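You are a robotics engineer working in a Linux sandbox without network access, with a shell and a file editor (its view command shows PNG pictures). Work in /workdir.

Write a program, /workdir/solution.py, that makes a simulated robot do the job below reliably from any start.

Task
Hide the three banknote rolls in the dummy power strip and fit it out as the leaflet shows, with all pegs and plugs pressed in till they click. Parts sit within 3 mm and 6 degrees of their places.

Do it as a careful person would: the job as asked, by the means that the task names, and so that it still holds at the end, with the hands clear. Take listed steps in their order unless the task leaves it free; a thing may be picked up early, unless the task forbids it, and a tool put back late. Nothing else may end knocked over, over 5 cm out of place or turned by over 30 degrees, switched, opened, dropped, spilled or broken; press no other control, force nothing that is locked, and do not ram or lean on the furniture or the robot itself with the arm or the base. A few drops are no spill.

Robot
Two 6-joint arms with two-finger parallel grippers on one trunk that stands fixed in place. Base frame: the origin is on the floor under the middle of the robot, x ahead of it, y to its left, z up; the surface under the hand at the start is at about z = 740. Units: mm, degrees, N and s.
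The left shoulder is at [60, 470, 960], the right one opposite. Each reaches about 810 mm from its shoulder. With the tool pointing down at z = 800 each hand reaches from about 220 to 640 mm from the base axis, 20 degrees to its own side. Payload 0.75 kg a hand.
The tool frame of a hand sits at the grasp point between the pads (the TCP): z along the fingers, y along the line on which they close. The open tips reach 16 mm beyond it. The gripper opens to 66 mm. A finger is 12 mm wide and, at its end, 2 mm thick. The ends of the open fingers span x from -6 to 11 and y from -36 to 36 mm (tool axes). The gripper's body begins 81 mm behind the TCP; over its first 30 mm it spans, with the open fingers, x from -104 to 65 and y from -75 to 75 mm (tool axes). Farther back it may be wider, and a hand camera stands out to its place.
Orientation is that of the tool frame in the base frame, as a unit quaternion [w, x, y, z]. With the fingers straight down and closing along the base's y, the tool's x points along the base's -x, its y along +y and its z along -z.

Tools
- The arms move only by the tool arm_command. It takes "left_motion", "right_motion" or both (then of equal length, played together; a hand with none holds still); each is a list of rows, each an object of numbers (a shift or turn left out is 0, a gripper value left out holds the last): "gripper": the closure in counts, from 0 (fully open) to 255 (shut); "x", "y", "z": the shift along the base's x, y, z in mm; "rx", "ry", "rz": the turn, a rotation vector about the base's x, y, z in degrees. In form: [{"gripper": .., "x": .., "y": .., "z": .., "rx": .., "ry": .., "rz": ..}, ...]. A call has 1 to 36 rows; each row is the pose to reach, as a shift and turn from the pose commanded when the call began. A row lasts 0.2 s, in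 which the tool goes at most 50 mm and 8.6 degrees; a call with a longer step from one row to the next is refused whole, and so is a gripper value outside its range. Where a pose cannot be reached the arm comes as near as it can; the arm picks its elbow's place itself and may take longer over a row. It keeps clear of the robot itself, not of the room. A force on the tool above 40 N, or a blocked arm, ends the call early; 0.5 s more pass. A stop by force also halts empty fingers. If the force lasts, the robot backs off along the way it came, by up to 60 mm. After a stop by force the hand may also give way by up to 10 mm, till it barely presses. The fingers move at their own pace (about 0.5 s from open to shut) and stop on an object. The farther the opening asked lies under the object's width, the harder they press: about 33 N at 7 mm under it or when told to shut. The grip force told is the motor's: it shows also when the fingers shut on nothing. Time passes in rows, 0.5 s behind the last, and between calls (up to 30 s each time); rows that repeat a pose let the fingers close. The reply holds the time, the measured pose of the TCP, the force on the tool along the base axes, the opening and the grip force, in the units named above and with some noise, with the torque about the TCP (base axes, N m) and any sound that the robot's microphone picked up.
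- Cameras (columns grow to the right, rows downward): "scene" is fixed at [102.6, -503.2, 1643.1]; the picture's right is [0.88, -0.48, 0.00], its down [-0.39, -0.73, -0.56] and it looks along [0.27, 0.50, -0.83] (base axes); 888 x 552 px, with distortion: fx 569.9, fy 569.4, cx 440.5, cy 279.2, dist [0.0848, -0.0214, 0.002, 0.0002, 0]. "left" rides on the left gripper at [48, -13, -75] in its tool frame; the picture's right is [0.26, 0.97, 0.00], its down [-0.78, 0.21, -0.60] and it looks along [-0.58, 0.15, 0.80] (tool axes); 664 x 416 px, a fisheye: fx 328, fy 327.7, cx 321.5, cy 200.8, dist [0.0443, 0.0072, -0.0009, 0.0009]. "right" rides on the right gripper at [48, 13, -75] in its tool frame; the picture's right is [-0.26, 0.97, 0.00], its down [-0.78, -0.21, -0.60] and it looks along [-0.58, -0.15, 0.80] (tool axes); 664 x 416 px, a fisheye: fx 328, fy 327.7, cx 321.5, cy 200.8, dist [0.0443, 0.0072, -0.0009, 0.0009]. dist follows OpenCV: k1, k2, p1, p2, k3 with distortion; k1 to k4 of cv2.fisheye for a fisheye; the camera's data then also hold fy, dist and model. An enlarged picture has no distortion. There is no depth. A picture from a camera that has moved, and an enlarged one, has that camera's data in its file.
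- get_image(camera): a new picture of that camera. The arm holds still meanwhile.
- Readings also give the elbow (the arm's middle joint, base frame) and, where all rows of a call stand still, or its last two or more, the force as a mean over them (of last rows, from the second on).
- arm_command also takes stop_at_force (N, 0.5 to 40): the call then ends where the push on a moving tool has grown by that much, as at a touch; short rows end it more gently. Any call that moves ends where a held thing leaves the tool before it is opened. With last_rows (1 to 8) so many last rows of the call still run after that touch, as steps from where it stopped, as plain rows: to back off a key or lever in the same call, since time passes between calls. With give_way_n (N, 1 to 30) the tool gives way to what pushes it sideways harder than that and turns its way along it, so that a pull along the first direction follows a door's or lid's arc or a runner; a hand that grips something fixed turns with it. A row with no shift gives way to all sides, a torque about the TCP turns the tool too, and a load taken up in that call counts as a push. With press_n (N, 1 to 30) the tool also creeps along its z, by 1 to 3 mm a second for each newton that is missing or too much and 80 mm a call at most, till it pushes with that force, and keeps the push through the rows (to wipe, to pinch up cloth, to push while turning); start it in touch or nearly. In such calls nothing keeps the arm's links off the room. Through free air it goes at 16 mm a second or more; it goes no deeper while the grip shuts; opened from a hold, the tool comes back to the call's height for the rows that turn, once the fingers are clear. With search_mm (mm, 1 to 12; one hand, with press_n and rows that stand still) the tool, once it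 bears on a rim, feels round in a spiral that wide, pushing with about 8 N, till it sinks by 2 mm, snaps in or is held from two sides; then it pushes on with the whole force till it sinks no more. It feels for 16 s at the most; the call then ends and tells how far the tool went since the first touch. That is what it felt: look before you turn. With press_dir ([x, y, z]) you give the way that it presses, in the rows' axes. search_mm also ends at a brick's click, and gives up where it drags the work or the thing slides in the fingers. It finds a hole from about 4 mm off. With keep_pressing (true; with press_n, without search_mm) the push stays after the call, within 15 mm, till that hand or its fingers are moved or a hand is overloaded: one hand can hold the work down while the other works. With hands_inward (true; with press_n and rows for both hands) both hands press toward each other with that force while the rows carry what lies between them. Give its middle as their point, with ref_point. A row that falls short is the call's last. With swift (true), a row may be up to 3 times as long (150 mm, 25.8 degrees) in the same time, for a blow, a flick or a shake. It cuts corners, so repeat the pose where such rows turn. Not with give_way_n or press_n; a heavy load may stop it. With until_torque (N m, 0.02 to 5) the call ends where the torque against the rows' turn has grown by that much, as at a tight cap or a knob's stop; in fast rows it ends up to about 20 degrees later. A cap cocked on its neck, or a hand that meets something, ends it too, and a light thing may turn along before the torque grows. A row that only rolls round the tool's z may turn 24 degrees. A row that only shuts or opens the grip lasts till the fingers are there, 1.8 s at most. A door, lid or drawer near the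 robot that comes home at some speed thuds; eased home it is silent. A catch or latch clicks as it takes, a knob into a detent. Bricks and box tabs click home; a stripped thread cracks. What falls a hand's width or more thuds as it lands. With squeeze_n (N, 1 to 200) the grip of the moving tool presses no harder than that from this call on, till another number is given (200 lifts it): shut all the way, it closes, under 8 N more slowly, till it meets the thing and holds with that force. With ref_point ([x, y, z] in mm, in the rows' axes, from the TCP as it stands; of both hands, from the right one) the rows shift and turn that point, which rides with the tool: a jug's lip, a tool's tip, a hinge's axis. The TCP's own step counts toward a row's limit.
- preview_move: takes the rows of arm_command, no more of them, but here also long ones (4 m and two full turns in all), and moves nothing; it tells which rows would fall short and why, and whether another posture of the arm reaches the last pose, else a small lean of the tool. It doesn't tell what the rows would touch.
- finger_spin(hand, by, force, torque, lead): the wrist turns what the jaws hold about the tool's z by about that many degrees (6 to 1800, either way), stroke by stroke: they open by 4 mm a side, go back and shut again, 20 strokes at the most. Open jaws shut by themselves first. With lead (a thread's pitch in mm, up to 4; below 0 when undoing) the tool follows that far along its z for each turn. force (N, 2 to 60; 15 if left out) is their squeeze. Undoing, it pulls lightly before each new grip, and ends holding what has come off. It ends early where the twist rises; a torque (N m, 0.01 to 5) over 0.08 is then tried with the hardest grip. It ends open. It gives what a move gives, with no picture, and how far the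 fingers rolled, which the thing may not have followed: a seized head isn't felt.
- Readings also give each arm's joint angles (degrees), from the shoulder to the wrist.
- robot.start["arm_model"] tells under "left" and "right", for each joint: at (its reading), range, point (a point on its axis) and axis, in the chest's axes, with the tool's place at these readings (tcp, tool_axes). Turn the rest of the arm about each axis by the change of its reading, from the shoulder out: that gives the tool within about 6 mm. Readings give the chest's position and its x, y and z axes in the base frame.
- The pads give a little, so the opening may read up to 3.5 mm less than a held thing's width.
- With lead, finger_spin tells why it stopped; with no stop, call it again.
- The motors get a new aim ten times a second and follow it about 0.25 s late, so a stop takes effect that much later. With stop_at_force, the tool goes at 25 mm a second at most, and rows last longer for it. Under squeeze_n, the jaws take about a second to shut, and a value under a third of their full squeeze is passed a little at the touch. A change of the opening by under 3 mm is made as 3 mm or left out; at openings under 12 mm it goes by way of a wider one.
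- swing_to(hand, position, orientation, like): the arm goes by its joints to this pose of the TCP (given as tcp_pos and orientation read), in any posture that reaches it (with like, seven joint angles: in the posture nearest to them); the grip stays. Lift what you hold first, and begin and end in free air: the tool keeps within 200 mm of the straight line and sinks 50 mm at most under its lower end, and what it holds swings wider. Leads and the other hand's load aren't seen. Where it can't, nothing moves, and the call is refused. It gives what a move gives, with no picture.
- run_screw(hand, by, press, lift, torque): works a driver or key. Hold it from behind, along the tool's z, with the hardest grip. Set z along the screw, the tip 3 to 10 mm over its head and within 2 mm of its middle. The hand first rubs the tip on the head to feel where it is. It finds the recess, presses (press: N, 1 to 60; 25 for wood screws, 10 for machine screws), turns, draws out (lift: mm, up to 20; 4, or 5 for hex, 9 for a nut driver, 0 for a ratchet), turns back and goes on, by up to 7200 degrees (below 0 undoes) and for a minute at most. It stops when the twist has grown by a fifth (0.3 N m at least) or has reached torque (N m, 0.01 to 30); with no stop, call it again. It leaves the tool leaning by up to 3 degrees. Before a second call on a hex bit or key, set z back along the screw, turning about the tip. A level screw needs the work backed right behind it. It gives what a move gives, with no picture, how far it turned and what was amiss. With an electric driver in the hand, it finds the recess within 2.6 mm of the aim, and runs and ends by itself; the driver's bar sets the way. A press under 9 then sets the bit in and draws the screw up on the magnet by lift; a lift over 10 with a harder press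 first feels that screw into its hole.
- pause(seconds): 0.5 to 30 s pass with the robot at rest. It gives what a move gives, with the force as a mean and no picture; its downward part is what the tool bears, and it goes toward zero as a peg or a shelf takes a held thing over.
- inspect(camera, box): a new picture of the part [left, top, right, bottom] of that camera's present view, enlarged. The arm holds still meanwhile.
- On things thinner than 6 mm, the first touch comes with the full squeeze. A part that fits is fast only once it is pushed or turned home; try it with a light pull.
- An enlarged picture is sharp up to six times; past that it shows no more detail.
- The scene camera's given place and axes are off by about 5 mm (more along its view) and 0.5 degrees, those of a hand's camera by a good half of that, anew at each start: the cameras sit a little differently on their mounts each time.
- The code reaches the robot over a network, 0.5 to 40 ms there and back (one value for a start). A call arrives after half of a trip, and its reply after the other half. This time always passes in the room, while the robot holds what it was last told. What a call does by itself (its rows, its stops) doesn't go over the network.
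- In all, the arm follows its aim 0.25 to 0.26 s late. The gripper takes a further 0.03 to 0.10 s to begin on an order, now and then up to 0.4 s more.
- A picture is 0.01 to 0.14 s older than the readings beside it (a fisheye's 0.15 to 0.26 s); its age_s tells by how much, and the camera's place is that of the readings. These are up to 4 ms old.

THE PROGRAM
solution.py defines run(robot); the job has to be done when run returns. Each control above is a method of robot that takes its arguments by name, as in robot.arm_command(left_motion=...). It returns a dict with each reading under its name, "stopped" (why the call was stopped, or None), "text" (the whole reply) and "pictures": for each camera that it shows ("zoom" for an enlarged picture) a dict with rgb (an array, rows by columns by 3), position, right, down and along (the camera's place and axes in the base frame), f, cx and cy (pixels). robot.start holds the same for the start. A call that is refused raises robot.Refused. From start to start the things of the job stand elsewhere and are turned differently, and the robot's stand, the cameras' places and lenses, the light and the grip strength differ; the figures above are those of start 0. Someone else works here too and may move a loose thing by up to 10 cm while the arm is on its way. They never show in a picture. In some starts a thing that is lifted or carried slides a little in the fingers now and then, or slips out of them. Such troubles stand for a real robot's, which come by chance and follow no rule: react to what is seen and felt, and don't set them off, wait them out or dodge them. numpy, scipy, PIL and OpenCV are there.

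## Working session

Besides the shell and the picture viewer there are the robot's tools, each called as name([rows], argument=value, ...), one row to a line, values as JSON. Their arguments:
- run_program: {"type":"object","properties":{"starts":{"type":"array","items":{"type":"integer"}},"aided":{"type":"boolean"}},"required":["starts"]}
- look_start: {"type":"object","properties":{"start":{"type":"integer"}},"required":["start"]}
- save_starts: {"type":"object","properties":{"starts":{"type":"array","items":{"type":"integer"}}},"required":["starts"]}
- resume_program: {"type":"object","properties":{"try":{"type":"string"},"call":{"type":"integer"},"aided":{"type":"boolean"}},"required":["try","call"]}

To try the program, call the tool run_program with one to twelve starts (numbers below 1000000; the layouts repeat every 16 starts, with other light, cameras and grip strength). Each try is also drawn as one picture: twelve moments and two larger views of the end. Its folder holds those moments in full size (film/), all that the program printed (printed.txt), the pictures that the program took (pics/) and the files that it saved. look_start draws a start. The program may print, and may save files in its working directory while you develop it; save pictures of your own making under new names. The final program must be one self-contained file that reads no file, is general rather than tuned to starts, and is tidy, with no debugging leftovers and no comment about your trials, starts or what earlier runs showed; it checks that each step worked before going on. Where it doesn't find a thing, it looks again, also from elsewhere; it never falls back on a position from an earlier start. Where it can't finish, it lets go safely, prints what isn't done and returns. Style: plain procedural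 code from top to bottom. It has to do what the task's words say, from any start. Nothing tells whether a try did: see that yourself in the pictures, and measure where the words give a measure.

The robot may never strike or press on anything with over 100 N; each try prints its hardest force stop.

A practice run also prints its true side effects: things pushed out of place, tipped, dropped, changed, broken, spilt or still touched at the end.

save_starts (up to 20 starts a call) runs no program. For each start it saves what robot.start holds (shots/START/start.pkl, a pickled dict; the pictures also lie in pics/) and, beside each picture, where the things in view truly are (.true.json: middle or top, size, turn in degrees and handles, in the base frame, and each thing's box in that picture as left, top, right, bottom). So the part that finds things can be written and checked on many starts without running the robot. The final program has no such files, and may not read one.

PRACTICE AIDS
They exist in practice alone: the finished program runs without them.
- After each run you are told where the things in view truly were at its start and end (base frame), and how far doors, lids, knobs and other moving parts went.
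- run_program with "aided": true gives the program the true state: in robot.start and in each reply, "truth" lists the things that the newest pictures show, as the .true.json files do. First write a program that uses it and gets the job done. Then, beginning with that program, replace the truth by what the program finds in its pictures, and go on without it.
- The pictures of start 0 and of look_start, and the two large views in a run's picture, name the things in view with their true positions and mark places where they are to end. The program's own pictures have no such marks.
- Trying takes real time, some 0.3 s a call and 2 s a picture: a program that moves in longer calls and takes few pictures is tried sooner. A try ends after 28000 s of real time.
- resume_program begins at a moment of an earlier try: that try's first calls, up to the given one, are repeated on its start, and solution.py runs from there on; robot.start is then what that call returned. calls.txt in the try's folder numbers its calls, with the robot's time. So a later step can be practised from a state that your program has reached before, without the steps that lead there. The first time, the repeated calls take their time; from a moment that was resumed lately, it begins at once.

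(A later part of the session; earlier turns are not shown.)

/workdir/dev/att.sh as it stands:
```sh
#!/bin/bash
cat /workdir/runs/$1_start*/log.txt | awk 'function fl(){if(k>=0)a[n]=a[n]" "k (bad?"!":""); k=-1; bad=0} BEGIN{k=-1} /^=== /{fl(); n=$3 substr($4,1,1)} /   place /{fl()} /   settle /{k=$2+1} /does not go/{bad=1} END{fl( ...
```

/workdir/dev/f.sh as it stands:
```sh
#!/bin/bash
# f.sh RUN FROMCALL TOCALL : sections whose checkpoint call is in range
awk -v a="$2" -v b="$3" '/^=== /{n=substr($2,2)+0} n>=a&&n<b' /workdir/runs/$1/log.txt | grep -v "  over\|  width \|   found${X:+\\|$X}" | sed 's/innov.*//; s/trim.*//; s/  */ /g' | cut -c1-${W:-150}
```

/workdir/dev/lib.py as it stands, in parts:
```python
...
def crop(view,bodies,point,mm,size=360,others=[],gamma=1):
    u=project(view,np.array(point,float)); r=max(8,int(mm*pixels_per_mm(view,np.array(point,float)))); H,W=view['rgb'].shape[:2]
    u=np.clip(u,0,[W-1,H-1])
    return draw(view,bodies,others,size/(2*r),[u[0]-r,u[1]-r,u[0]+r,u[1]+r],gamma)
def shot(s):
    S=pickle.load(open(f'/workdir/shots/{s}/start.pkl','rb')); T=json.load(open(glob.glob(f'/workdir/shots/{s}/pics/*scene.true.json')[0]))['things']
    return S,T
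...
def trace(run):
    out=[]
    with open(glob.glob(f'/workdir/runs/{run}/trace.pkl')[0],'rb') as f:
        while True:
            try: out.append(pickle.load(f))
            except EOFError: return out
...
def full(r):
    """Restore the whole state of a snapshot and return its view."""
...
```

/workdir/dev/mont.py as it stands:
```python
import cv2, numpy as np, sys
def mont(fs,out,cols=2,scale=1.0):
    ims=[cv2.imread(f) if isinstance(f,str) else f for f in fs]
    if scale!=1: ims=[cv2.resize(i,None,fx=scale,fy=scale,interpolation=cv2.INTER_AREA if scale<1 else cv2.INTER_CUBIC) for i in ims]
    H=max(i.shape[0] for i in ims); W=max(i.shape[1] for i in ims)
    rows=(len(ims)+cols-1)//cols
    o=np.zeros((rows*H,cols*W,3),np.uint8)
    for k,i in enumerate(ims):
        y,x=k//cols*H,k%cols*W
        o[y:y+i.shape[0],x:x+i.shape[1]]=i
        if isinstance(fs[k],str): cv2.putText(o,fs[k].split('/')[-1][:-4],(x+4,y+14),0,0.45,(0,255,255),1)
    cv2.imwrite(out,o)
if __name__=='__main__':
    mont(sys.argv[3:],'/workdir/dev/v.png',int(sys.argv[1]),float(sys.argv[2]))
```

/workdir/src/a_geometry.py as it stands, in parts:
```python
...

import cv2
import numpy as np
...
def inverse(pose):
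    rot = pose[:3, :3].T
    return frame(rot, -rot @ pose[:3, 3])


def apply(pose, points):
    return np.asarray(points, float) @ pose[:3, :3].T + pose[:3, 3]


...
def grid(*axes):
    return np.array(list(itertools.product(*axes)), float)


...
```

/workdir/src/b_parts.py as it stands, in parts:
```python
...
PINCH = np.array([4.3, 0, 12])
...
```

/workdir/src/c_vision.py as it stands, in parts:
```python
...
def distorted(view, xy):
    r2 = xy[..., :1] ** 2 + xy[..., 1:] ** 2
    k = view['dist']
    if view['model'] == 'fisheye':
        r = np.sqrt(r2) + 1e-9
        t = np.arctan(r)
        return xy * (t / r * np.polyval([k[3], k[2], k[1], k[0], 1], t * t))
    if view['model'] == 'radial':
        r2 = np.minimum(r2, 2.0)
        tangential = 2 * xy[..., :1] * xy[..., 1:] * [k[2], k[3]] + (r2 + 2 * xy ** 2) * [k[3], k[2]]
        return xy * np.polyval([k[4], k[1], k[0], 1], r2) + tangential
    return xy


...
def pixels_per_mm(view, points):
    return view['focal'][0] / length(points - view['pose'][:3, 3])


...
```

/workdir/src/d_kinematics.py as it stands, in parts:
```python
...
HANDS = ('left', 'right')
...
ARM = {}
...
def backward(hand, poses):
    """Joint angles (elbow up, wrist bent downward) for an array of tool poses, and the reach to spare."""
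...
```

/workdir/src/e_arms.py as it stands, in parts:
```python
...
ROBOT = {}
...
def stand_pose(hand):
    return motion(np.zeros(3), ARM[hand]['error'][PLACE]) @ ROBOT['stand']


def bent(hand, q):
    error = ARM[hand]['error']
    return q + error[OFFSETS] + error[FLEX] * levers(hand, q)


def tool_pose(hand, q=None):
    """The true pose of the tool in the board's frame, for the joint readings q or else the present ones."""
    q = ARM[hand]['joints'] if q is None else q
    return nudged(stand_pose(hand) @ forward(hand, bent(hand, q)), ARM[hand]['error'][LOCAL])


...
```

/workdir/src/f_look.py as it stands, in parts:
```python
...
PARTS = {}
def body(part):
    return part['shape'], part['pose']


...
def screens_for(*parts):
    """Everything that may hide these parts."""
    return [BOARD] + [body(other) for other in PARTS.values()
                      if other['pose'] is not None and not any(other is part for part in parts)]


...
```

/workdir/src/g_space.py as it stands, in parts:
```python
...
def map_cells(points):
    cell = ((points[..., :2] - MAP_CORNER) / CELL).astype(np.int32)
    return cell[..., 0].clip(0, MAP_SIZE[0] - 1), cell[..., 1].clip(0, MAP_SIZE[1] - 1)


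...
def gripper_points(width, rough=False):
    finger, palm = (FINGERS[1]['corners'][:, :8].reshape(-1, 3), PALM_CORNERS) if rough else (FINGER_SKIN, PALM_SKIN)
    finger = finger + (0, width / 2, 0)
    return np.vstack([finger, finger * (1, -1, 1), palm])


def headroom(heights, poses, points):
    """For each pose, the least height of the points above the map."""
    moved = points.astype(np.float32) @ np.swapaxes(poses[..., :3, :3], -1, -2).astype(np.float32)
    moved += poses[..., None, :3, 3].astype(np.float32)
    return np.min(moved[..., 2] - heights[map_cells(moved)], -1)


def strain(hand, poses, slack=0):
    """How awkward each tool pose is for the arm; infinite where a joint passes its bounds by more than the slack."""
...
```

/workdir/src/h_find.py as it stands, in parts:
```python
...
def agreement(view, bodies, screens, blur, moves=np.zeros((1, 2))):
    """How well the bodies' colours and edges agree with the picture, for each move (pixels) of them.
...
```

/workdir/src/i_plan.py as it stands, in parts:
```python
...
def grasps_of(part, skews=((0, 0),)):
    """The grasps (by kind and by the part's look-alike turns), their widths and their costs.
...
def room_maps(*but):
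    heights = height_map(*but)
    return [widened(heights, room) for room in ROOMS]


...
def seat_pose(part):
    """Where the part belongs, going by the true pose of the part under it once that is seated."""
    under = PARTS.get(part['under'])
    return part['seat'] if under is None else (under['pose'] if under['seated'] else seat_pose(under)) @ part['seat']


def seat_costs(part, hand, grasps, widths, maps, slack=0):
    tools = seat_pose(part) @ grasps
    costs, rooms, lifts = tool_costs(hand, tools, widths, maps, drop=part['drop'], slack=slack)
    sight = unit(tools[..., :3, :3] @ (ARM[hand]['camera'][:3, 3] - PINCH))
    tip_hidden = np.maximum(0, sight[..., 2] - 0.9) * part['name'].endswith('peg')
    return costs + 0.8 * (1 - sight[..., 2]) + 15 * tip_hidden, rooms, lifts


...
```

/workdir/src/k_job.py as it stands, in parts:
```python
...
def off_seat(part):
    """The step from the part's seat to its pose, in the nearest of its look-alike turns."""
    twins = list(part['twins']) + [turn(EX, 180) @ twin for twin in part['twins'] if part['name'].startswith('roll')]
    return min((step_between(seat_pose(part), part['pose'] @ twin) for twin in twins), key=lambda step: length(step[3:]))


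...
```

```bash
cd /workdir/dev; export OMP_NUM_THREADS=1; cat > t.py <<'E'
from lib import *
R=trace('027_start4')
r=[r for r in R if r['call']>345][0]
full(r)
for n,p in PARTS.items(): print(n,p['seated'],None if p['pose'] is None else (p['pose'][:3,3],p['pose'][:3,2]))
part=PARTS['yellow socket']; maps=room_maps(part); G,W,own=grasps_of(part)
print(seat_pose(part))
for h in HANDS:
    c=seat_costs(part,h,G,W[:,None],maps)[0]; print(h,np.isfinite(c).sum(),c.min(), np.isfinite(strain(h,seat_pose(part)@G)).sum())
H=maps[0]; print(H[map_cells(grid(range(-40,41,8),range(-40,41,8),[0]))].reshape(11,11))
E
python t.py
```

```text
roll 1 True (array([-0.55, 82.05, 15.  ]), array([ 0., -1.,  0.]))
roll 2 True (array([ 0.6,  0.6, 15. ]), array([-0., -1.,  0.]))
roll 3 True (array([ -0.48, -82.21,  15.  ]), array([ 0.01, -1.  ,  0.  ]))
deck True (array([ 0.4 , -0.11, 25.68]), array([0., 0., 1.]))
switch True (array([  1.08, 108.5 ,  35.13]), array([0., 0., 1.]))
red socket False (array([-102.84,  404.52,    0.33]), array([-0.  , -0.01,  1.  ]))
yellow socket False (array([-98.41,  77.44,  28.53]), array([0.01, 0.01, 1.  ]))
green socket False (array([-188.98,  402.32,    0.56]), array([-0., -0.,  1.]))
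blue socket False (array([-21.97, 411.23,   0.48]), array([ 0., -0.,  1.]))
frame False (array([-185.23,    0.19,   -0.13]), array([ 0., -0.,  1.]))
left peg False (array([-196.19, -188.05,    8.95]), array([-0.38,  0.92,  0.  ]))
right peg False (array([ -63.05, -269.01,    9.01]), array([ 0.92, -0.39, -0.  ]))
charger False (array([ 121.55, -325.28,    6.19]), array([-0.7 , -0.7 ,  0.15]))
adaptor False (array([ -88.2 , -392.6 ,   15.76]), array([-0.1 , -0.99, -0.01]))
night light False (array([ 138.3 , -240.03,   13.02]), array([-0.42, -0.91, -0.06]))
repeller False (array([ -87.98, -349.31,   19.91]), array([-1.  ,  0.09, -0.01]))
stick False (array([-169.93, -365.29,   13.06]), array([-0., -0.,  1.]))
[[ 1.    0.    0.    0.4 ]
 [-0.    1.    0.   -0.1 ]
 [-0.   -0.    1.   35.28]
 [ 0.    0.    0.    1.  ]]
left 0 inf 10
right 0 inf 6
[[-0.   -0.   -0.   -0.   -0.   -0.   -0.   -0.   -0.   -0.   -0.  ]
 [-0.   -0.   -0.   -0.   -0.   -0.   -0.   -0.   -0.   -0.   -0.  ]
 [41.73 41.72 41.71 41.7  41.69 41.68 41.67 41.66 41.64 41.63 41.62]
 [35.33 41.72 41.71 35.3  35.29 35.28 35.27 35.25 41.64 41.63 35.22]
 [35.33 41.72 41.71 35.3  35.29 35.28 35.26 35.25 41.64 41.63 35.22]
 [35.33 41.72 41.71 35.3  35.29 35.27 35.26 35.25 41.64 41.63 35.22]
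 [35.33 41.72 41.71 35.3  35.28 35.27 35.26 35.25 41.64 41.63 35.22]
 [35.33 41.72 41.71 35.29 35.28 35.27 35.26 35.25 41.64 41.63 35.22]
 [41.73 41.72 41.7  41.69 41.68 41.67 41.66 41.65 41.64 41.63 41.62]
 [-0.   -0.   -0.   -0.   -0.   -0.   -0.   -0.   -0.   -0.   -0.  ]
 [-0.   -0.   -0.   -0.   -0.   -0.   -0.   -0.   -0.   -0.   -0.  ]]
```

```bash
cd /workdir/dev; export OMP_NUM_THREADS=1; cat > t.py <<'E'
from lib import *
R=trace('027_start4')
r=[r for r in R if r['call']>345][0]
full(r); print(ROBOT['stand'][:3,3])
part=PARTS['yellow socket']; maps=room_maps(part); G,W,own=grasps_of(part)
for h in HANDS:
    print(h,ARM[h]['error'][:18])
    T=seat_pose(part)@G; q=backward(h,inverse(stand_pose(h))@T)[0]
    ok=np.isfinite(strain(h,T,3))&(W==37)[:,None]
    c=seat_costs(part,h,G,W[:,None],maps,4)[0]
    for k,t in zip(*np.nonzero(ok)):
        if apply(G[k,t],PINCH)[2]>19: print(T[k,t][:3,2],T[k,t][:3,0],q[k,t].round(0),'head %.1f'%headroom(maps[0],T[k,t],gripper_points(41)),'c %.2f'%c[k,t])
E
python t.py; cd ..; X="settle\|grip\|there\|miss\|widths" dev/f.sh 027_start4 700 900 | grep -A8 "=== .*yellow"; for s in 3 10; do X="settle\|grip\|there\|miss\|widths" dev/f.sh 027_start$s 100 900 | grep -A12 "=== .*yellow" | grep "plan\|place"; done
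```

```text
[-580.65    2.69 -746.11]
left [ 4.62 -2.21  0.91 -0.16 -0.17 -0.09  0.24  0.25 -0.09  0.88 -0.77  2.02  0.   -0.    0.05  1.42  0.88  0.  ]
[ 0.94 -0.   -0.34] [-0.34 -0.   -0.94] [ 56.  70.  46. -84.  51. 108.] head 7.4 c inf
[ 0.91 -0.   -0.42] [-0.42 -0.   -0.91] [ 55.  69.  45. -76.  50. 100.] head 7.3 c 2.20
[ 0.87 -0.   -0.5 ] [-0.5  -0.   -0.87] [ 55.  68.  43. -67.  50.  92.] head 7.2 c 2.06
[ 0.82 -0.   -0.57] [-0.57 -0.   -0.82] [ 54.  68.  39. -58.  51.  84.] head 7.1 c 1.97
[ 0.77 -0.   -0.64] [-0.64 -0.   -0.77] [ 53.  70.  33. -49.  53.  75.] head 7.1 c 1.97
[ 0.77 -0.   -0.64] [0.64 0.   0.77] [  53.   69.   36.  -51.   52. -103.] head 7.1 c 1.39
[ 0.82 -0.   -0.57] [0.57 0.   0.82] [ 54.  68.  41. -60.  50. -94.] head 7.1 c 1.39
[ 0.87 -0.   -0.5 ] [0.5  0.   0.87] [ 55.  68.  44. -69.  49. -86.] head -0.2 c 1.78
[ 0.91 -0.   -0.42] [0.42 0.   0.91] [ 56.  69.  46. -77.  50. -78.] head -14.6 c inf
[ 0.94 -0.   -0.34] [0.34 0.   0.94] [ 56.  70.  47. -85.  51. -71.] head -28.8 c inf
right [-7.85 -3.01  0.06  0.06  0.15 -0.08 -0.23  0.49 -0.34 -0.94 -2.17  1.47  0.   -0.17  0.35  1.75  1.46  0.  ]
[ 0.94 -0.   -0.34] [-0.34 -0.   -0.94] [ 55.  70.  46. -85.  51. 107.] head 7.4 c inf
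[ 0.91 -0.   -0.42] [-0.42 -0.   -0.91] [ 54.  69.  45. -76.  50. 100.] head 7.3 c 2.25
[ 0.87 -0.   -0.5 ] [-0.5  -0.   -0.87] [ 53.  68.  42. -68.  49.  92.] head 7.2 c 2.11
[ 0.82 -0.   -0.57] [-0.57 -0.   -0.82] [ 53.  69.  38. -59.  50.  83.] head 7.1 c 2.03
[ 0.77 -0.   -0.64] [-0.64 -0.   -0.77] [ 52.  70.  33. -49.  53.  74.] head 7.1 c 2.03
[ 0.77 -0.   -0.64] [0.64 0.   0.77] [  52.   69.   36.  -51.   52. -103.] head 7.1 c 1.40
[ 0.82 -0.   -0.57] [0.57 0.   0.82] [ 53.  68.  40. -60.  50. -95.] head 7.1 c 1.38
[ 0.87 -0.   -0.5 ] [0.5  0.   0.87] [ 54.  68.  43. -69.  49. -86.] head -0.2 c 1.76
[ 0.91 -0.   -0.42] [0.42 0.   0.91] [ 54.  69.  45. -77.  50. -78.] head -14.6 c inf
[ 0.94 -0.   -0.34] [0.34 0.   0.94] [ 55.  70.  46. -85.  51. -71.] head -28.8 c inf
=== #821 yellow socket clock 1360.8 cpu 116.05
yellow socket 0 1360.8
 close yellow socket 1.0 1.0
 off seat [-179.65 220.36 -35.43 -0.29 -0.09 -30.74] 0
 plan 7.88 8 37 [('left', ([ 0., -0., -1.]))] [-179.64 219.96 0.18]
 place False 8 0.0 7.76
yellow socket 1 1407.3
 close yellow socket 0.98 1.0
 off seat [-179.13 220.11 -35.26 0.47 0.18 59.7 ] 0
 plan 7.61 2 42 [('left', ([ 0.57, 0.13, -0.81]))] [ 97.91 336.66 4.76]
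 plan 4.06 8 37 [('left', ([ 0.33, 0.05, -0.94]))] [ 99.21 337.16 -8.32]
 place False 8 0.0 3.8
 plan 4.71 8 37 [('left', ([ 0.26, -0.06, -0.96]))] [ 71.17 324.14 0.43]
 place False 8 0.0 4.46
 plan 2.83 8 37 [('right', ([ 0.65, 0.38, -0.66]))] [-98.53 78.85 0.24]
 place True 8 0.0 1.84
```

```bash
cd /workdir/dev; export OMP_NUM_THREADS=1; cat > t.py <<'E'
from lib import *
for s in (3,4,10,5,9):
    R=trace('027_start%d'%s); best={}
    for r in R:
        if r['tag'] in('load','watch'):
            a=r['arms'][r['hand']]
            if a['joints'][1]>62 and a['joints'][1]>best.get(r['name'],(0,))[0]:
                full(dict(r,view=None)); h=r['hand']
                best[r['name']]=(a['joints'][1],a['aim'][1],bent(h,a['joints'])[1],a['joints'][2],h[0],tool_pose(h)[:3,3].round(0))
    print(s,ROBOT['stand'][:3,3])
    for n,b in best.items(): print('   ',n,np.round(b[:4],1),b[4:])
for k in range(32):
    try: S,T=shot(k)
    except Exception: continue
    print(k,[np.round(t.get('middle',t.get('top')),0) for t in T if 'strip' in t['name'] or 'base' in t['name']][:1],S['chest position'],end='; ')
E
python t.py
```

```text
3 [-576.28   -1.61 -745.56]
    roll 1 [65.8 64.9 65.7 33.6] ('l', array([-4., 90., 35.]))
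    roll 2 [65.8 65.7 65.7 36.7] ('l', array([-3.,  9., 39.]))
    roll 3 [67.4 67.3 67.8 25.9] ('r', array([   1., -111.,   64.]))
    yellow socket [66.3 65.3 66.3 37.8] ('l', array([-10.,   0.,  66.]))
    red socket [64.9 64.1 65.  35.5] ('l', array([ 2., 64., 63.]))
    repeller [64.7 64.6 64.9 30.6] ('r', array([ -18., -324.,   86.]))
4 [-580.65    2.69 -746.11]
    roll 1 [65.2 64.3 65.4 34.4] ('l', array([-2., 90., 41.]))
    roll 2 [66.1 65.9 66.3 38.9] ('l', array([-4.,  4., 39.]))
    roll 3 [66.9 66.8 67.  28.7] ('r', array([   1., -113.,   63.]))
    blue socket [63.4 63.2 63.6 44.4] ('r', array([-108.,   75.,   38.]))
    green socket [66.5 65.3 66.6 35.5] ('r', array([-107.,   75.,   44.]))
    yellow socket [67.3 67.3 67.3 39. ] ('r', array([-11.,  -0.,  71.]))
    left peg [63.8 63.3 64.1 51.2] ('l', array([-202., -175.,   36.]))
    adaptor [62.5 62.9 62.4 40.3] ('r', array([-11.,   0., 114.]))
10 [-576.43   -1.29 -758.77]
    roll 1 [63.2 61.6 63.  38.3] ('l', array([ 0., 89., 44.]))
    roll 2 [66.  65.9 65.7 38.6] ('l', array([-5., -1., 41.]))
    roll 3 [66.2 66.1 66.4 27.6] ('r', array([   2., -111.,   70.]))
    night light [64.6 64.5 64.9 46.3] ('r', array([ 101., -119.,   51.]))
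    yellow socket [67.5 66.3 67.8 36.9] ('r', array([-4.,  2., 69.]))
    green socket [62.7 62.5 63.  40.5] ('r', array([  0., -65.,  70.]))
5 [-536.66  -46.59 -729.03]
    roll 2 [62.2 62.  63.3 41.5] ('l', array([ 1.,  8., 40.]))
    roll 3 [64.  63.9 64.4 30.4] ('r', array([   5., -106.,   74.]))
    yellow socket [64.8 64.7 66.  49.3] ('l', array([227., 327.,  38.]))
    adaptor [64.8 65.1 65.1 43.6] ('r', array([-10.,  -4., 110.]))
    night light [64.9 64.8 65.3 38.5] ('r', array([  86., -251.,   83.]))
9 [-574.8  -104.12 -740.48]
    roll 1 [62.9 62.2 63.1 37.3] ('l', array([ 1., 88., 43.]))
    roll 2 [63.9 63.7 64.3 36.1] ('l', array([-1.,  7., 42.]))
    roll 3 [65.6 65.5 66.  35.8] ('l', array([ -4., -73.,  43.]))
0 [] [0.0, 0.1, 960.0]; 1 [] [0.0, -0.1, 960.1]; 2 [] [0.2, -0.1, 959.8]; 3 [] [0.1, -0.0, 959.8]; 4 [] [0.1, 0.0, 960.1]; 5 [] [0.1, -0.2, 960.1]; 6 [] [-0.1, 0.1, 960.1]; 7 [] [0.1, -0.0, 960.0]; 8 [] [0.0, 0.0, 960.0]; 9 [] [0.0, 0.3, 960.0]; 10 [] [0.1, -0.0, 960.0]; 11 [] [0.0, 0.0, 960.0]; 12 [] [0.0, 0.1, 959.9]; 13 [] [-0.1, 0.0, 960.0]; 14 [] [0.2, -0.2, 959.8]; 15 [] [-0.1, -0.1, 960.1]; 
```

```bash
cd /workdir; for s in 0 1 2 3 4 5 9 10; do awk -v s=$s '/^=== /{n=$3 substr($4,1,1)} /   grip /{ if($3!=$4){sub(/innov.*/,""); gsub(/  */," "); print s,n,$0}}' runs/027_start$s/log.txt; done; grep -h SETBACK runs/027_start*/log.txt | sort | uniq -c
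```

```text
0 adaptorc  grip left 0.79 0.97 [-1.96 0.03 1.82 0.06 0.71 -0.01] 
1 roll2  grip left 0.75 0.97 [ 2.98 -0.09 0.91 0.15 1.37 -0.1 ] 
1 yellows  grip left 0.51 0.73 [-4.85 -0.11 14.05 -0.34 12.29 0.66] 
1 chargerc  grip left 0.75 0.99 [ 1.24 -0.17 2.19 0.61 3.28 0.18] 
1 chargerc  grip left 0.71 0.98 [-1.09 -0.07 -1.03 0.25 -3.11 0.07] 
1 nightl  grip left 0.8 0.89 [ 6.28 -0.13 2.06 0.19 16.49 0.14] 
1 nightl  grip right 0.78 0.91 [ 1.27 0.2 -1.57 -0.11 -2.16 -0.19] 
1 stickc  grip right 0.45 0.55 [-0.87 -0.2 -0.32 0.08 -1.55 0.05] 
3 roll3  grip left 0.79 0.89 [ 0.36 0.1 0.51 -0.1 -1.47 0.29] 
3 yellows  grip left 0.47 1.03 [ 3.18 -0.4 -8. -2.64 14.67 0.67] 
3 yellows  grip left 0.49 1.02 [ 0.85 0.34 1.8 2.41 -3.8 -0.83] 
3 rightp  grip right 0.51 0.98 [ 1.73 -0.05 2.64 -0.05 0.93 0.48] 
3 repellerc  grip right 0.74 0.92 [-2.73 -0.53 -0.31 0.11 -5.38 1.41] 
4 nightl  grip right 0.67 0.85 [-0.45 0.23 -0.86 -0.5 -5.79 -0.79] 
4 nightl  grip right 0.7 0.93 [-1.59 0. -0.66 0.03 -5.53 0.07] 
5 chargerc  grip right 0.74 0.92 [ 0.67 0.35 -0.88 -3.06 0.45 4.94] 
5 nightl  grip right 0.76 0.97 [-1.33 0.22 -0.8 -0.48 -6.54 -0.57] 
5 nightl  grip right 0.34 0.96 [ 1.97 0.68 0.55 -1.44 0.67 -1.82] 
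5 nightl  grip right 0.8 0.94 [-1.66 -0.4 -0.55 0.58 -6.69 -0.13] 
5 stickc  grip right 0.41 0.79 [-21.39 -0.02 -9.94 0.06 7.07 0.05] 
10 stickc  grip left 0.52 0.6 [ 0.37 -0.2 -0.66 0.62 -0.56 -0.01] 
      7    SETBACK it does not go into its seat
      6    SETBACK it is not where it was
      3    SETBACK it slid in the fingers
      1    SETBACK it slipped out of the fingers
      1    SETBACK the fingers did not shut on it as planned
      9    SETBACK there is no place to put it
     63    SETBACK there is no way to take it
```

```bash
cd /workdir; dev/att.sh 027; cat dev/pc.py; cat dev/gr.py; ls dev
```

```text
adaptorc  1 2 1 1 1 1 1
blues  1 6 1 1 1 3 1 4
chargerc  3 1 1 1 1 1 1
deckc  1 1 1 1 1 1 3
framec  1 1 1 1 1 1 1
greens  9 1 1 1 1 1 1
leftp  1 1 1 1 1 1 1
nightl  1 1 1 1 1 1 9! 9! 9! 9! 9! 9! 1
reds  4 6 1 1 2 1 5
repellerc  1 1 1 1 1 1 1
rightp  1 1 1 1 1 1 1
stickc  7 1 2 1 2 5 9!
switchc  1 1 1 1 4 1 1
yellows  2 1 5 1 2 1 1
from lib import *
# pc.py RUN PART "[calls]" mm : crops round the part itself, raw and with overlay
R=[r for r in trace(sys.argv[1]) if r['view'] is not None]
name=sys.argv[2]; calls=eval(sys.argv[3]); mm=float(sys.argv[4]); ims=[]; size=int(os.environ.get('S',260))
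print([(r['call'],r['tag'][0]) for r in R if name in r.get('name','') or min(calls)<=r['call']<=max(calls) and r['tag']=='at'][:80])
for c in calls:
    r=min(R,key=lambda r:abs(r['call']-c)); v=full(r); p=PARTS[name]; pose=p['pose'] if p['pose'] is not None else p['last']
    pt=apply(pose,p['middle'])
    im=crop(v,[(p['shape'],pose)] if not os.environ.get('RAW') else [],pt,mm,size,gamma=.75); im=cv2.resize(im,(size,size)); cv2.putText(im,'#%d %s'%(r['call'],r['tag']),(4,14),0,.5,(0,255,0),1); ims.append(im)
    T=r['truth']; T=T['things'] if isinstance(T,dict) else T
    print(r['call'],'est z',pose[:3,2],'y',pose[:3,1],[{k:t[k] for k in t if k not in ('name','box')} for t in T or [] if any(w in t['name'] for w in sys.argv[5:])])
mont(ims,'v.png',1300//size,1)
from lib import *
import lib
lib.say=lambda *a:None
R=[r for r in trace(sys.argv[1]) if r['tag']=='load' and sys.argv[2] in r['name']]
lo,hi=eval(sys.argv[3]); prev=None
for r in R:
    if not lo<=r['call']<=hi: continue
    v=full(r); h=r['hand']; a=ARM[h]
    if prev is not None and r['call']-prev['call']<14:
        g,d=prev['keep']
        a['grip']=g; st=fit_grip(v,g,d+STEADY); sl=max((fit_grip(v,x,SLID) for x in [g]+slid_grips(v)),key=lambda f:f[0])
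        print(r['call'],'steady %.0f %.2f slid %.0f %.2f'%(st[0],st[1],sl[0],sl[1]),step_between(shift(-PINCH)@g,shift(-PINCH)@st[2]),step_between(shift(-PINCH)@g,shift(-PINCH)@sl[2]))
        r['keep']=st[2:]
    else: r['keep']=a['grip'],a['grip doubt']
    prev=r
P.json
P2.json
a.png
a.txt
a5.py
att.sh
b.png
b.txt
boards.pkl
bundle.py
camfit.py
camfit_005_start0.pkl
camfit_005_start14.pkl
camfit_005_start9.pkl
camfit_006_start4.pkl
cams.pkl
colours.pkl
colours.py
det.py
e1.py
e2.py
e3.py
e4.py
e5.py
e6.py
e7.py
e8.py
e9.py
ed.py
exp_head.py
f.sh
finger.pkl
fingerfit.py
gr.py
harness.py
hull.npz
hull.py
kin1.py
kin2.py
label.py
labels.pkl
lg.sh
lib.py
m0.png
m1.png
m2.png
m3.png
measure1.py
measure2.py
mk.sh
mock.py
mont.py
ortho.py
p1.txt
p2.txt
par.sh
params.py
pc.py
pg.py
pg2.py
plan.py
plot.py
sh.py
shc.py
show.py
sv.py
sysid.py
sysid2.py
sysid3.py
sysid4.py
sysid5.py
sysid6.py
sysid7.py
t.py
t2.py
tap.py
tr.py
v.png
v2.png
```

```bash
cd /workdir; cat > dev/en.sh <<'E'
#!/bin/bash
# en.sh RUN PART : enter attempts of a part
awk -v p="$2" '/^=== /{on=index($0,p)>0} on' /workdir/runs/$1/log.txt | grep "settle\|over\|   grip\|place\|off seat" | sed 's/innov.*//; s/  */ /g; s/\[\[/[/; s/\]\]/]/' | awk '/settle/{printf "\n%s |", $0; next} /over/{sub(/ over /,""); printf " %s", $0; next} {printf "\n%s", $0}' | cut -c1-${W:-190}
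E
chmod +x dev/en.sh; dev/en.sh 027_start0 green; dev/en.sh 027_start1 "red"; dev/en.sh 027_start1 "blue"
```

```text
 off seat [-215.78 379.76 -35.25 3.18 0.08 10.09] 0
 grip left 1.01 1.01 [-0.52 -0.07 -0.4 0.11 -1.82 -0. ] 
 place True 8 1.15 0.93
 grip left 0.99 0.99 [-0.12 -0.03 0.03 0.22 -0.33 0.13] 
 grip left 0.97 0.97 [-0.02 -0.03 0.07 0.12 -0.02 0.05] 
 grip left 0.98 0.98 [-0.01 0.01 0.06 0.05 0.02 -0.03] 
 settle 0 0.4 [-0. -0.] | [ 0.1 -0.06 6.82] [ 0.42 -1. 5.43] [ 0.81 -1.05 5.64] [ 0.81 -1.25 5.52]
 grip left 0.97 0.97 [-0.06 0.02 -0.02 0.03 -0.08 0.01] 
 settle 1 0.48 [-0.06 -0.19] | [-0.35 -1.22 8.45] [ 1.93 -1.74 8.86] [ 2.6 -2.04 8.03] [ 1.87 -1.99 6.13]
 settle 2 0.81 [0.15 0.33] | [ 0.92 -0.79 8.98] [ 2.93 -0.33 7.93] [ 2.95 -0.43 7.35] [ 3.19 -1.28 6.9 ]
 grip left 0.97 0.97 [0. 0.01 0.02 0.01 0.01 0.01] 
 settle 3 1.09 [-0.2 -0.25] | [ 0.95 -0.72 7.87] [ 0.62 -0.59 5.31] [ 0.78 -1.12 5.03] [ 0.85 -1.13 4.95]
 grip left 0.98 0.98 [-0.01 0.01 0.02 0.02 0.02 0.02] 
 settle 4 0.93 [ 0.93 -0.33] | [ 1.22 -0.27 6.49] [ 0.69 -1.05 5.51] [ 1.09 -1.29 5.63] [ 1.48 -1.72 5.66]
 settle 5 0.5 [-0.58 -0.74] | [-0.18 -1.05 6.74] [-0.19 -0.85 5.16] [ 0.15 -0.94 5.1 ] [ 0.25 -0.97 5.01]
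 grip left 0.99 0.99 [ 0.02 0.01 0.04 0.01 0.07 -0. ] 
 settle 6 0.41 [-0.86 0.11] | [-0.12 -0.67 8.02] [-0.26 -0.87 5.64] [ 0.16 -1.3 5.35] [ 0.21 -1.51 5.2 ]
 grip left 0.95 0.95 [-0.01 -0. 0.01 0.01 0.03 0.01] 
 settle 7 0.19 [0.45 0.01] | [ 0.78 -0.06 8.13] [ 1.88 -1.57 6.38] [ 1.9 -1.93 6.29] [ 2.05 -1.87 6.18]
 settle 8 0.67 [-0.72 1.53] | [0.19 1.51 8. ] [0.79 0.43 8.56] [0.13 0.92 5.09] [-0.83 0.83 1.76] [-0.83 0.83 1.76] [-0.57 0.14 0.09] [ 0. -0.02 0.01] [ 0. -0.02 0.01]
 off seat [ 0.64 0.34 0.36 1.68 -0.32 -0.11] 0

 off seat [-99.23 343.24 -35.25 0.75 -0.46 31.99] 0
 grip left 0.98 0.98 [-1.83 -0.12 -1.17 0.71 -2.05 0.24] 
 place True 8 0.0 0.3
 grip left 0.98 0.98 [ 0.05 -0.02 -0.05 0.28 0.01 0.06] 
 grip left 0.98 0.98 [ 0.2 0.02 -0.08 -0.05 0.29 0.01] 
 grip left 0.95 0.95 [ 0.11 -0.03 -0.07 0.04 0.2 0.01] 
 settle 0 0.19 [ 0. -0.] | [-0.14 -0.08 5.98] [ 0.85 -0.89 5.25] [ 1.1 -1.02 5.06] [ 0.79 -0.9 4.73]
 grip left 0.99 0.99 [ 0.01 0.01 -0.01 -0.01 0.03 0.01] 
 settle 1 0.21 [0.25 0.07] | [ 0.93 -0.6 7.82] [ 0.74 -0.33 5.47] [ 1.2 -0.74 5.45] [ 1.33 -1.04 5.52]
 settle 2 0.22 [0.28 0.44] | [0.38 0.27 6.75] [ 2.04 -0.86 6.24] [ 1.26 -0.82 5.23] [ 1.23 -0.91 5.13]
 grip left 1.0 1.0 [ 0.08 0.01 -0.02 -0.02 0.13 -0.01] 
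 settle 3 0.19 [ 0.11 -0.03] | [ 0.14 -0.45 6.97] [ 1.04 -0.98 5.88] [ 1. -1.25 5.32] [ 0.95 -1.2 5.36]
 grip left 1.01 1.01 [ 0.05 0.01 -0.03 -0.03 0.12 -0.02] 
 settle 4 0.39 [1.48 0.5 ] | [1.45 0.61 6.8 ] [ 1.5 -0.25 6.26] [ 1.16 -0.91 5.57] [ 1.33 -1.07 5.33]
 settle 5 0.79 [ 0.65 -0.6 ] | [-0.63 0.76 3.42] [-0.63 0.76 3.42] [-0.19 0.15 0.09] [-0.05 -0.01 -0. ] [-0.05 -0.01 -0. ]
 off seat [ 0.72 -0.26 0.36 -0.17 -0.72 -0.36] 0

 off seat [-134. 433.68 -35.11 0.75 -0.52 -8.91] 0
 grip left 0.87 0.87 [-0.12 -0.22 -0.36 0.97 -0.12 0.07] 
 place False 8 0.0 2.44
 grip left 0.96 0.96 [-0.01 -0.06 -0. 0.03 -0.11 0.04] 
 grip left 0.97 0.97 [-0.02 0.03 -0.01 -0.1 -0.12 0.06] 
 grip left 0.96 0.96 [-0.02 0.03 0.01 -0.06 -0.1 0.05]  [-0.04 0.11 2.81] [-0.04 0.01 0.65] [ 0.44 -0.75 0.54] [ 0.44 -0.75 0.54]
 off seat [-91.38 128.02 -35.33 0.25 -0.79 30.58] 0
 grip right 1.01 1.01 [-0.29 -0.09 -0.81 0.16 -1.84 0.04] 
 place True 8 0.0 0.41
 grip right 0.99 0.99 [-0.1 0. -0.05 -0.04 -0.16 -0.08] 
 grip right 1.01 1.01 [-0. 0.01 0.03 0.01 -0.06 -0.02] 
 grip right 0.98 0.98 [-0. 0.02 0.02 -0.05 -0.01 -0.09] 
 settle 0 0.32 [ 0. -0.] | [-0.66 -1.17 5.53] [ 0.06 -0.1 5.69] [0.47 0.09 5.72] [0.36 0.28 4.02]
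 grip right 0.95 0.95 [-0.12 -0.03 -0.09 0.06 -0.22 0.02] 
 settle 1 0.18 [ 0.14 -0.18] | [-0.82 -0.95 5.25] [-0.46 -0.5 4.44] [0.47 0.41 4.41] [0.55 0.59 4.19]
 settle 2 0.17 [0.13 0.09] | [-0.61 -1.09 5.29] [ 0.01 -0.12 5.23] [0.51 0.65 5.48] [0.65 0.96 5.48]
 grip right 0.98 0.98 [-0.04 0.02 -0.1 -0.03 -0.14 -0. ] 
 settle 3 0.22 [-0.96 -0.07] | [-1.53 -0.34 6.22] [-0.57 -0.46 4.86] [0.14 0.31 5.31] [0.54 1.31 5.55]
 grip right 0.98 0.98 [-0.02 -0.01 -0.05 -0.01 -0.09 0.02] 
 settle 4 0.13 [-0.44 0.27] | [-0.57 0.12 7.14] [-0.45 0. 5.14] [0.39 0.82 5.62] [0.43 1.12 5.31]
 settle 5 0.24 [-0.85 -0.53] | [-1.32 -1. 5.85] [-0.54 -0.4 4.92] [0.06 0.74 5.66] [-0.94 -0.39 1.93] [-0.94 -0.39 1.93] [0.21 0.39 2.08] [0.23 0.27 1.79] [0.23 0.27 1.79]
 off seat [ 0.87 -0.62 2.22 -0.59 -2.04 -0.01] 0
 off seat [ 0.62 0.5 0.15 1.54 -0.62 -0.02] 0
```

```bash
cd /workdir/dev; cat > en.py <<'E'
import re,glob,sys,numpy as np
import matplotlib; matplotlib.use('Agg'); import matplotlib.pyplot as plt
DEP={'socket':6.4,'switch':6.4,'peg':34.1,'stick':11,'charger':19,'adaptor':19,'night':19,'repeller':19}
rows=[]
for f in sorted(glob.glob('/workdir/runs/%s_start*/log.txt'%sys.argv[1])):
    name=None; att=None
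    for l in open(f):
        if l.startswith('==='): name=l.split(' clock')[0].split(' ',2)[2]; att=None
        elif '   grip' in l: hand=l.split()[1]; att=None
        elif '   settle' in l: att=[]; rows.append((f.split('/')[3],name,hand,int(l.split()[1]),att))
        elif '  over' in l and att is not None:
            v=[float(x) for x in re.findall(r'-?\d+\.?\d*',l)]
            if len(v)==3: att.append(v)
        elif 'push' in l or 'off seat' in l: att=None
fig,ax=plt.subplots(2,3,figsize=(15,9))
for run,name,hand,k,att in rows:
    d=[v for kk,v in DEP.items() if kk in name]
    if not d or not att: continue
    d=d[0]; col={6.4:0,19:1,11:2}.get(d)
    if col is None or (name=='night light' and 'start5' in run): continue
    a=np.array(att); s=1 if hand=='left' else -1
    out=np.array([.72,-.69*s]); tan=np.array([.69,.72*s]); a=np.c_[a[:,:2]@out,a[:,:2]@tan,a[:,2]-d]
    ok=np.nonzero(a[:4,2]<-2.8)[0]; n=ok[0]+1 if len(ok) else 4
    ax[0,col].plot(a[:n,0],a[:n,2],'.-',c='g' if len(ok) else 'r',lw=.6); ax[1,col].plot(a[:n,1],a[:n,2],'.-',c='g' if len(ok) else 'r',lw=.6)
for c,t in enumerate(['insert','plug','stick']):
    for r in (0,1): ax[r,c].set_title(t+(' outward',' tangential')[r]); ax[r,c].grid(); ax[r,c].set_xlim(-3,3); ax[r,c].set_ylim(-7,3)
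plt.tight_layout(); plt.savefig('v.png',dpi=80)
E
python en.py 027
```

```text
Traceback (most recent call last):
  File "/workdir/dev/en.py", line 2, in <module>
    import matplotlib; matplotlib.use('Agg'); import matplotlib.pyplot as plt
    ^^^^^^^^^^^^^^^^^
ModuleNotFoundError: No module named 'matplotlib'
```

```bash
cd /workdir/dev; python - <<'E'
s=open('en.py').read()
s=s.replace("import matplotlib; matplotlib.use('Agg'); import matplotlib.pyplot as plt","import cv2")
s=s.replace("fig,ax=plt.subplots(2,3,figsize=(15,9))","""im=np.full((800,1200,3),255,np.uint8)
def P(r,c,x,z): return int(c*400+200+x*60),int(r*400+110-z*38)
for r in (0,1):
  for c in range(3):
    for x in range(-3,4): cv2.line(im,P(r,c,x,2.5),P(r,c,x,-7),(200,200,200) if x else (0,0,0))
    for z in range(-7,3): cv2.line(im,P(r,c,-3,z),P(r,c,3,z),(200,200,200) if z else (0,0,0))
    cv2.putText(im,['insert','plug','stick'][c]+(' outward',' tangential')[r],P(r,c,-3,2.3),0,.5,(0,0,0))""")
i=s.index("    ax[0,col]")
s=s[:i]+"""    for r in (0,1):
        pts=[P(r,col,p[r],p[2]) for p in a[:n]]; c=(0,160,0) if len(ok) else (0,0,255)
        cv2.polylines(im,[np.array(pts)],False,c,1,cv2.LINE_AA)
        for p in pts: cv2.circle(im,p,2,c,-1)
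cv2.imwrite('v.png',im)
"""
open('en.py','w').write(s)
E
python en.py 027
```

```text
(no output)
```

View /workdir/dev/v.png

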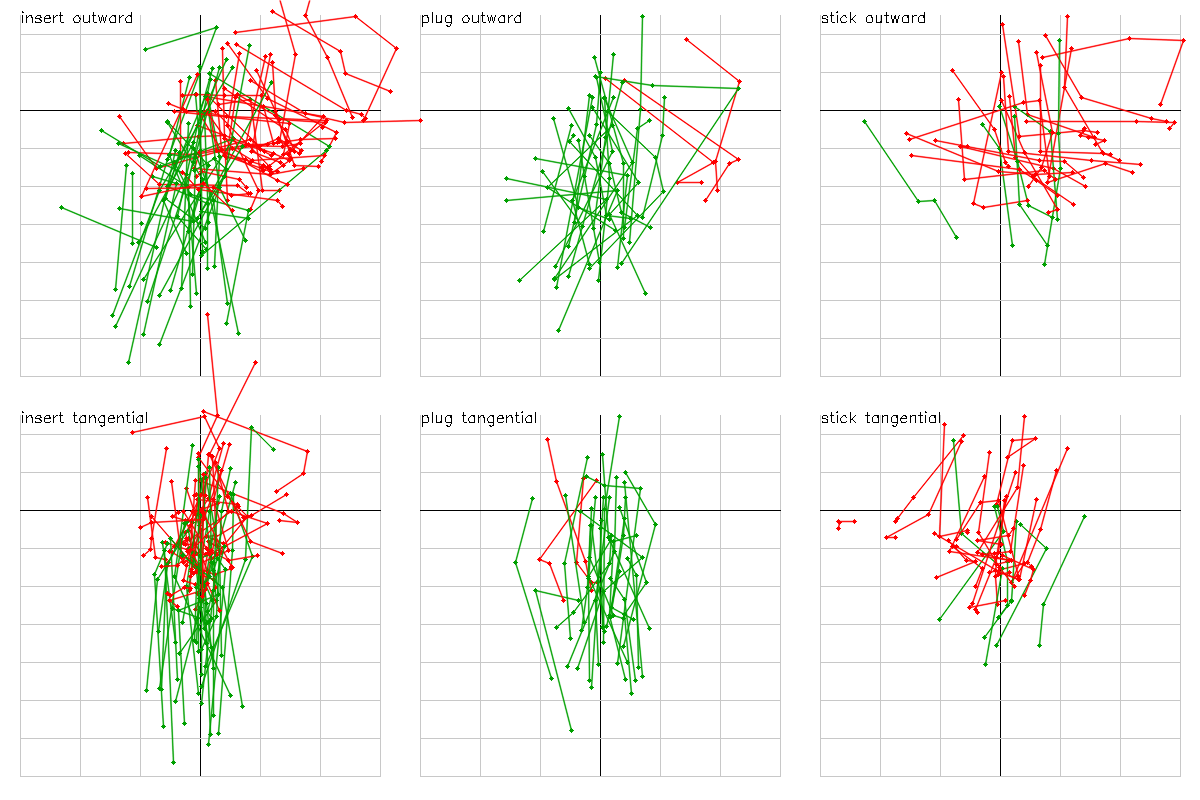

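```bash
cd /workdir/dev; export OMP_NUM_THREADS=1; cat > t.py <<'E'
from lib import *
ims=[]; raw=[]
for s in (0,1,2,3,10):
    R=[r for r in trace('027_start%d'%s) if r.get('name')=='stick' and r['tag']=='load']
    r=R[3]; v=full(r); p=PARTS['stick']; pt=apply(p['pose'],(0,0,10))
    raw.append(cv2.resize(crop(v,[],pt,40,260,gamma=.75),(260,260))); ims.append(cv2.resize(crop(v,[body(p),body(PARTS['charger'])],pt,40,260,gamma=.75),(260,260)))
    b=max(1.3,0.8*pixels_per_mm(v,pt)); print(s,r['call'],np.round(agreement(v,[body(p)],screens_for(p),b),2) if 0 else [np.round(x,2) for x in agreement(v,[body(p)],screens_for(p),b)], p['pose'][:3,3])
a=raw+ims; raw=[];ims=[]
for s in (0,1,2,3,10):
    R=[r for r in trace('027_start%d'%s) if r.get('name')=='repeller' and r['tag']=='watch']
    r=R[-1]; v=full(r); p=PARTS['repeller']; pt=apply(p['pose'],p['middle'])
    raw.append(cv2.resize(crop(v,[],pt,40,260,gamma=.75),(260,260))); ims.append(cv2.resize(crop(v,[body(p)],pt,40,260,gamma=.75),(260,260)))
    b=max(1.3,0.8*pixels_per_mm(v,pt)); print(s,r['call'],[np.round(x,2) for x in agreement(v,[body(p)],screens_for(p),b)], off_seat(p))
mont(a+raw+ims,'v.png',5,1)
E
python t.py
```

```text
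0 1191 [array([0.29]), np.float64(172.64), array([0.88]), np.float64(47.55)] [  2.24  53.6  116.  ]
1 1263 [array([-0.51]), np.float64(167.62), array([0.87]), np.float64(48.86)] [-121.67  -50.21   11.41]
2 991 [array([-0.6]), np.float64(162.16), array([0.91]), np.float64(42.74)] [-81.53 -99.77  13.42]
3 1280 [array([0.4]), np.float64(221.36), array([0.85]), np.float64(69.43)] [-161.91    0.29   12.21]
10 1216 [array([0.24]), np.float64(218.36), array([0.84]), np.float64(58.43)] [-161.58   -0.86   11.23]
0 1158 [array([0.74]), np.float64(1294.88), array([0.77]), np.float64(132.01)] [-0.43  0.33 -1.29 -0.22 -0.58  0.13]
1 1026 [array([0.69]), np.float64(1168.99), array([0.89]), np.float64(132.72)] [ 0.22  0.16 -1.94 -0.28 -0.02 -0.01]
2 921 [array([0.79]), np.float64(1041.35), array([0.78]), np.float64(93.43)] [ 0.71 -0.67 -2.76  0.36  0.47  0.06]
3 1248 [array([0.68]), np.float64(1286.86), array([0.9]), np.float64(131.73)] [ 0.33 -0.33 -0.92 -0.12  0.26 -0.16]
10 1179 [array([0.68]), np.float64(1173.32), array([0.86]), np.float64(140.83)] [-0.64 -0.37 -4.2   0.85 -0.52  0.53]
```

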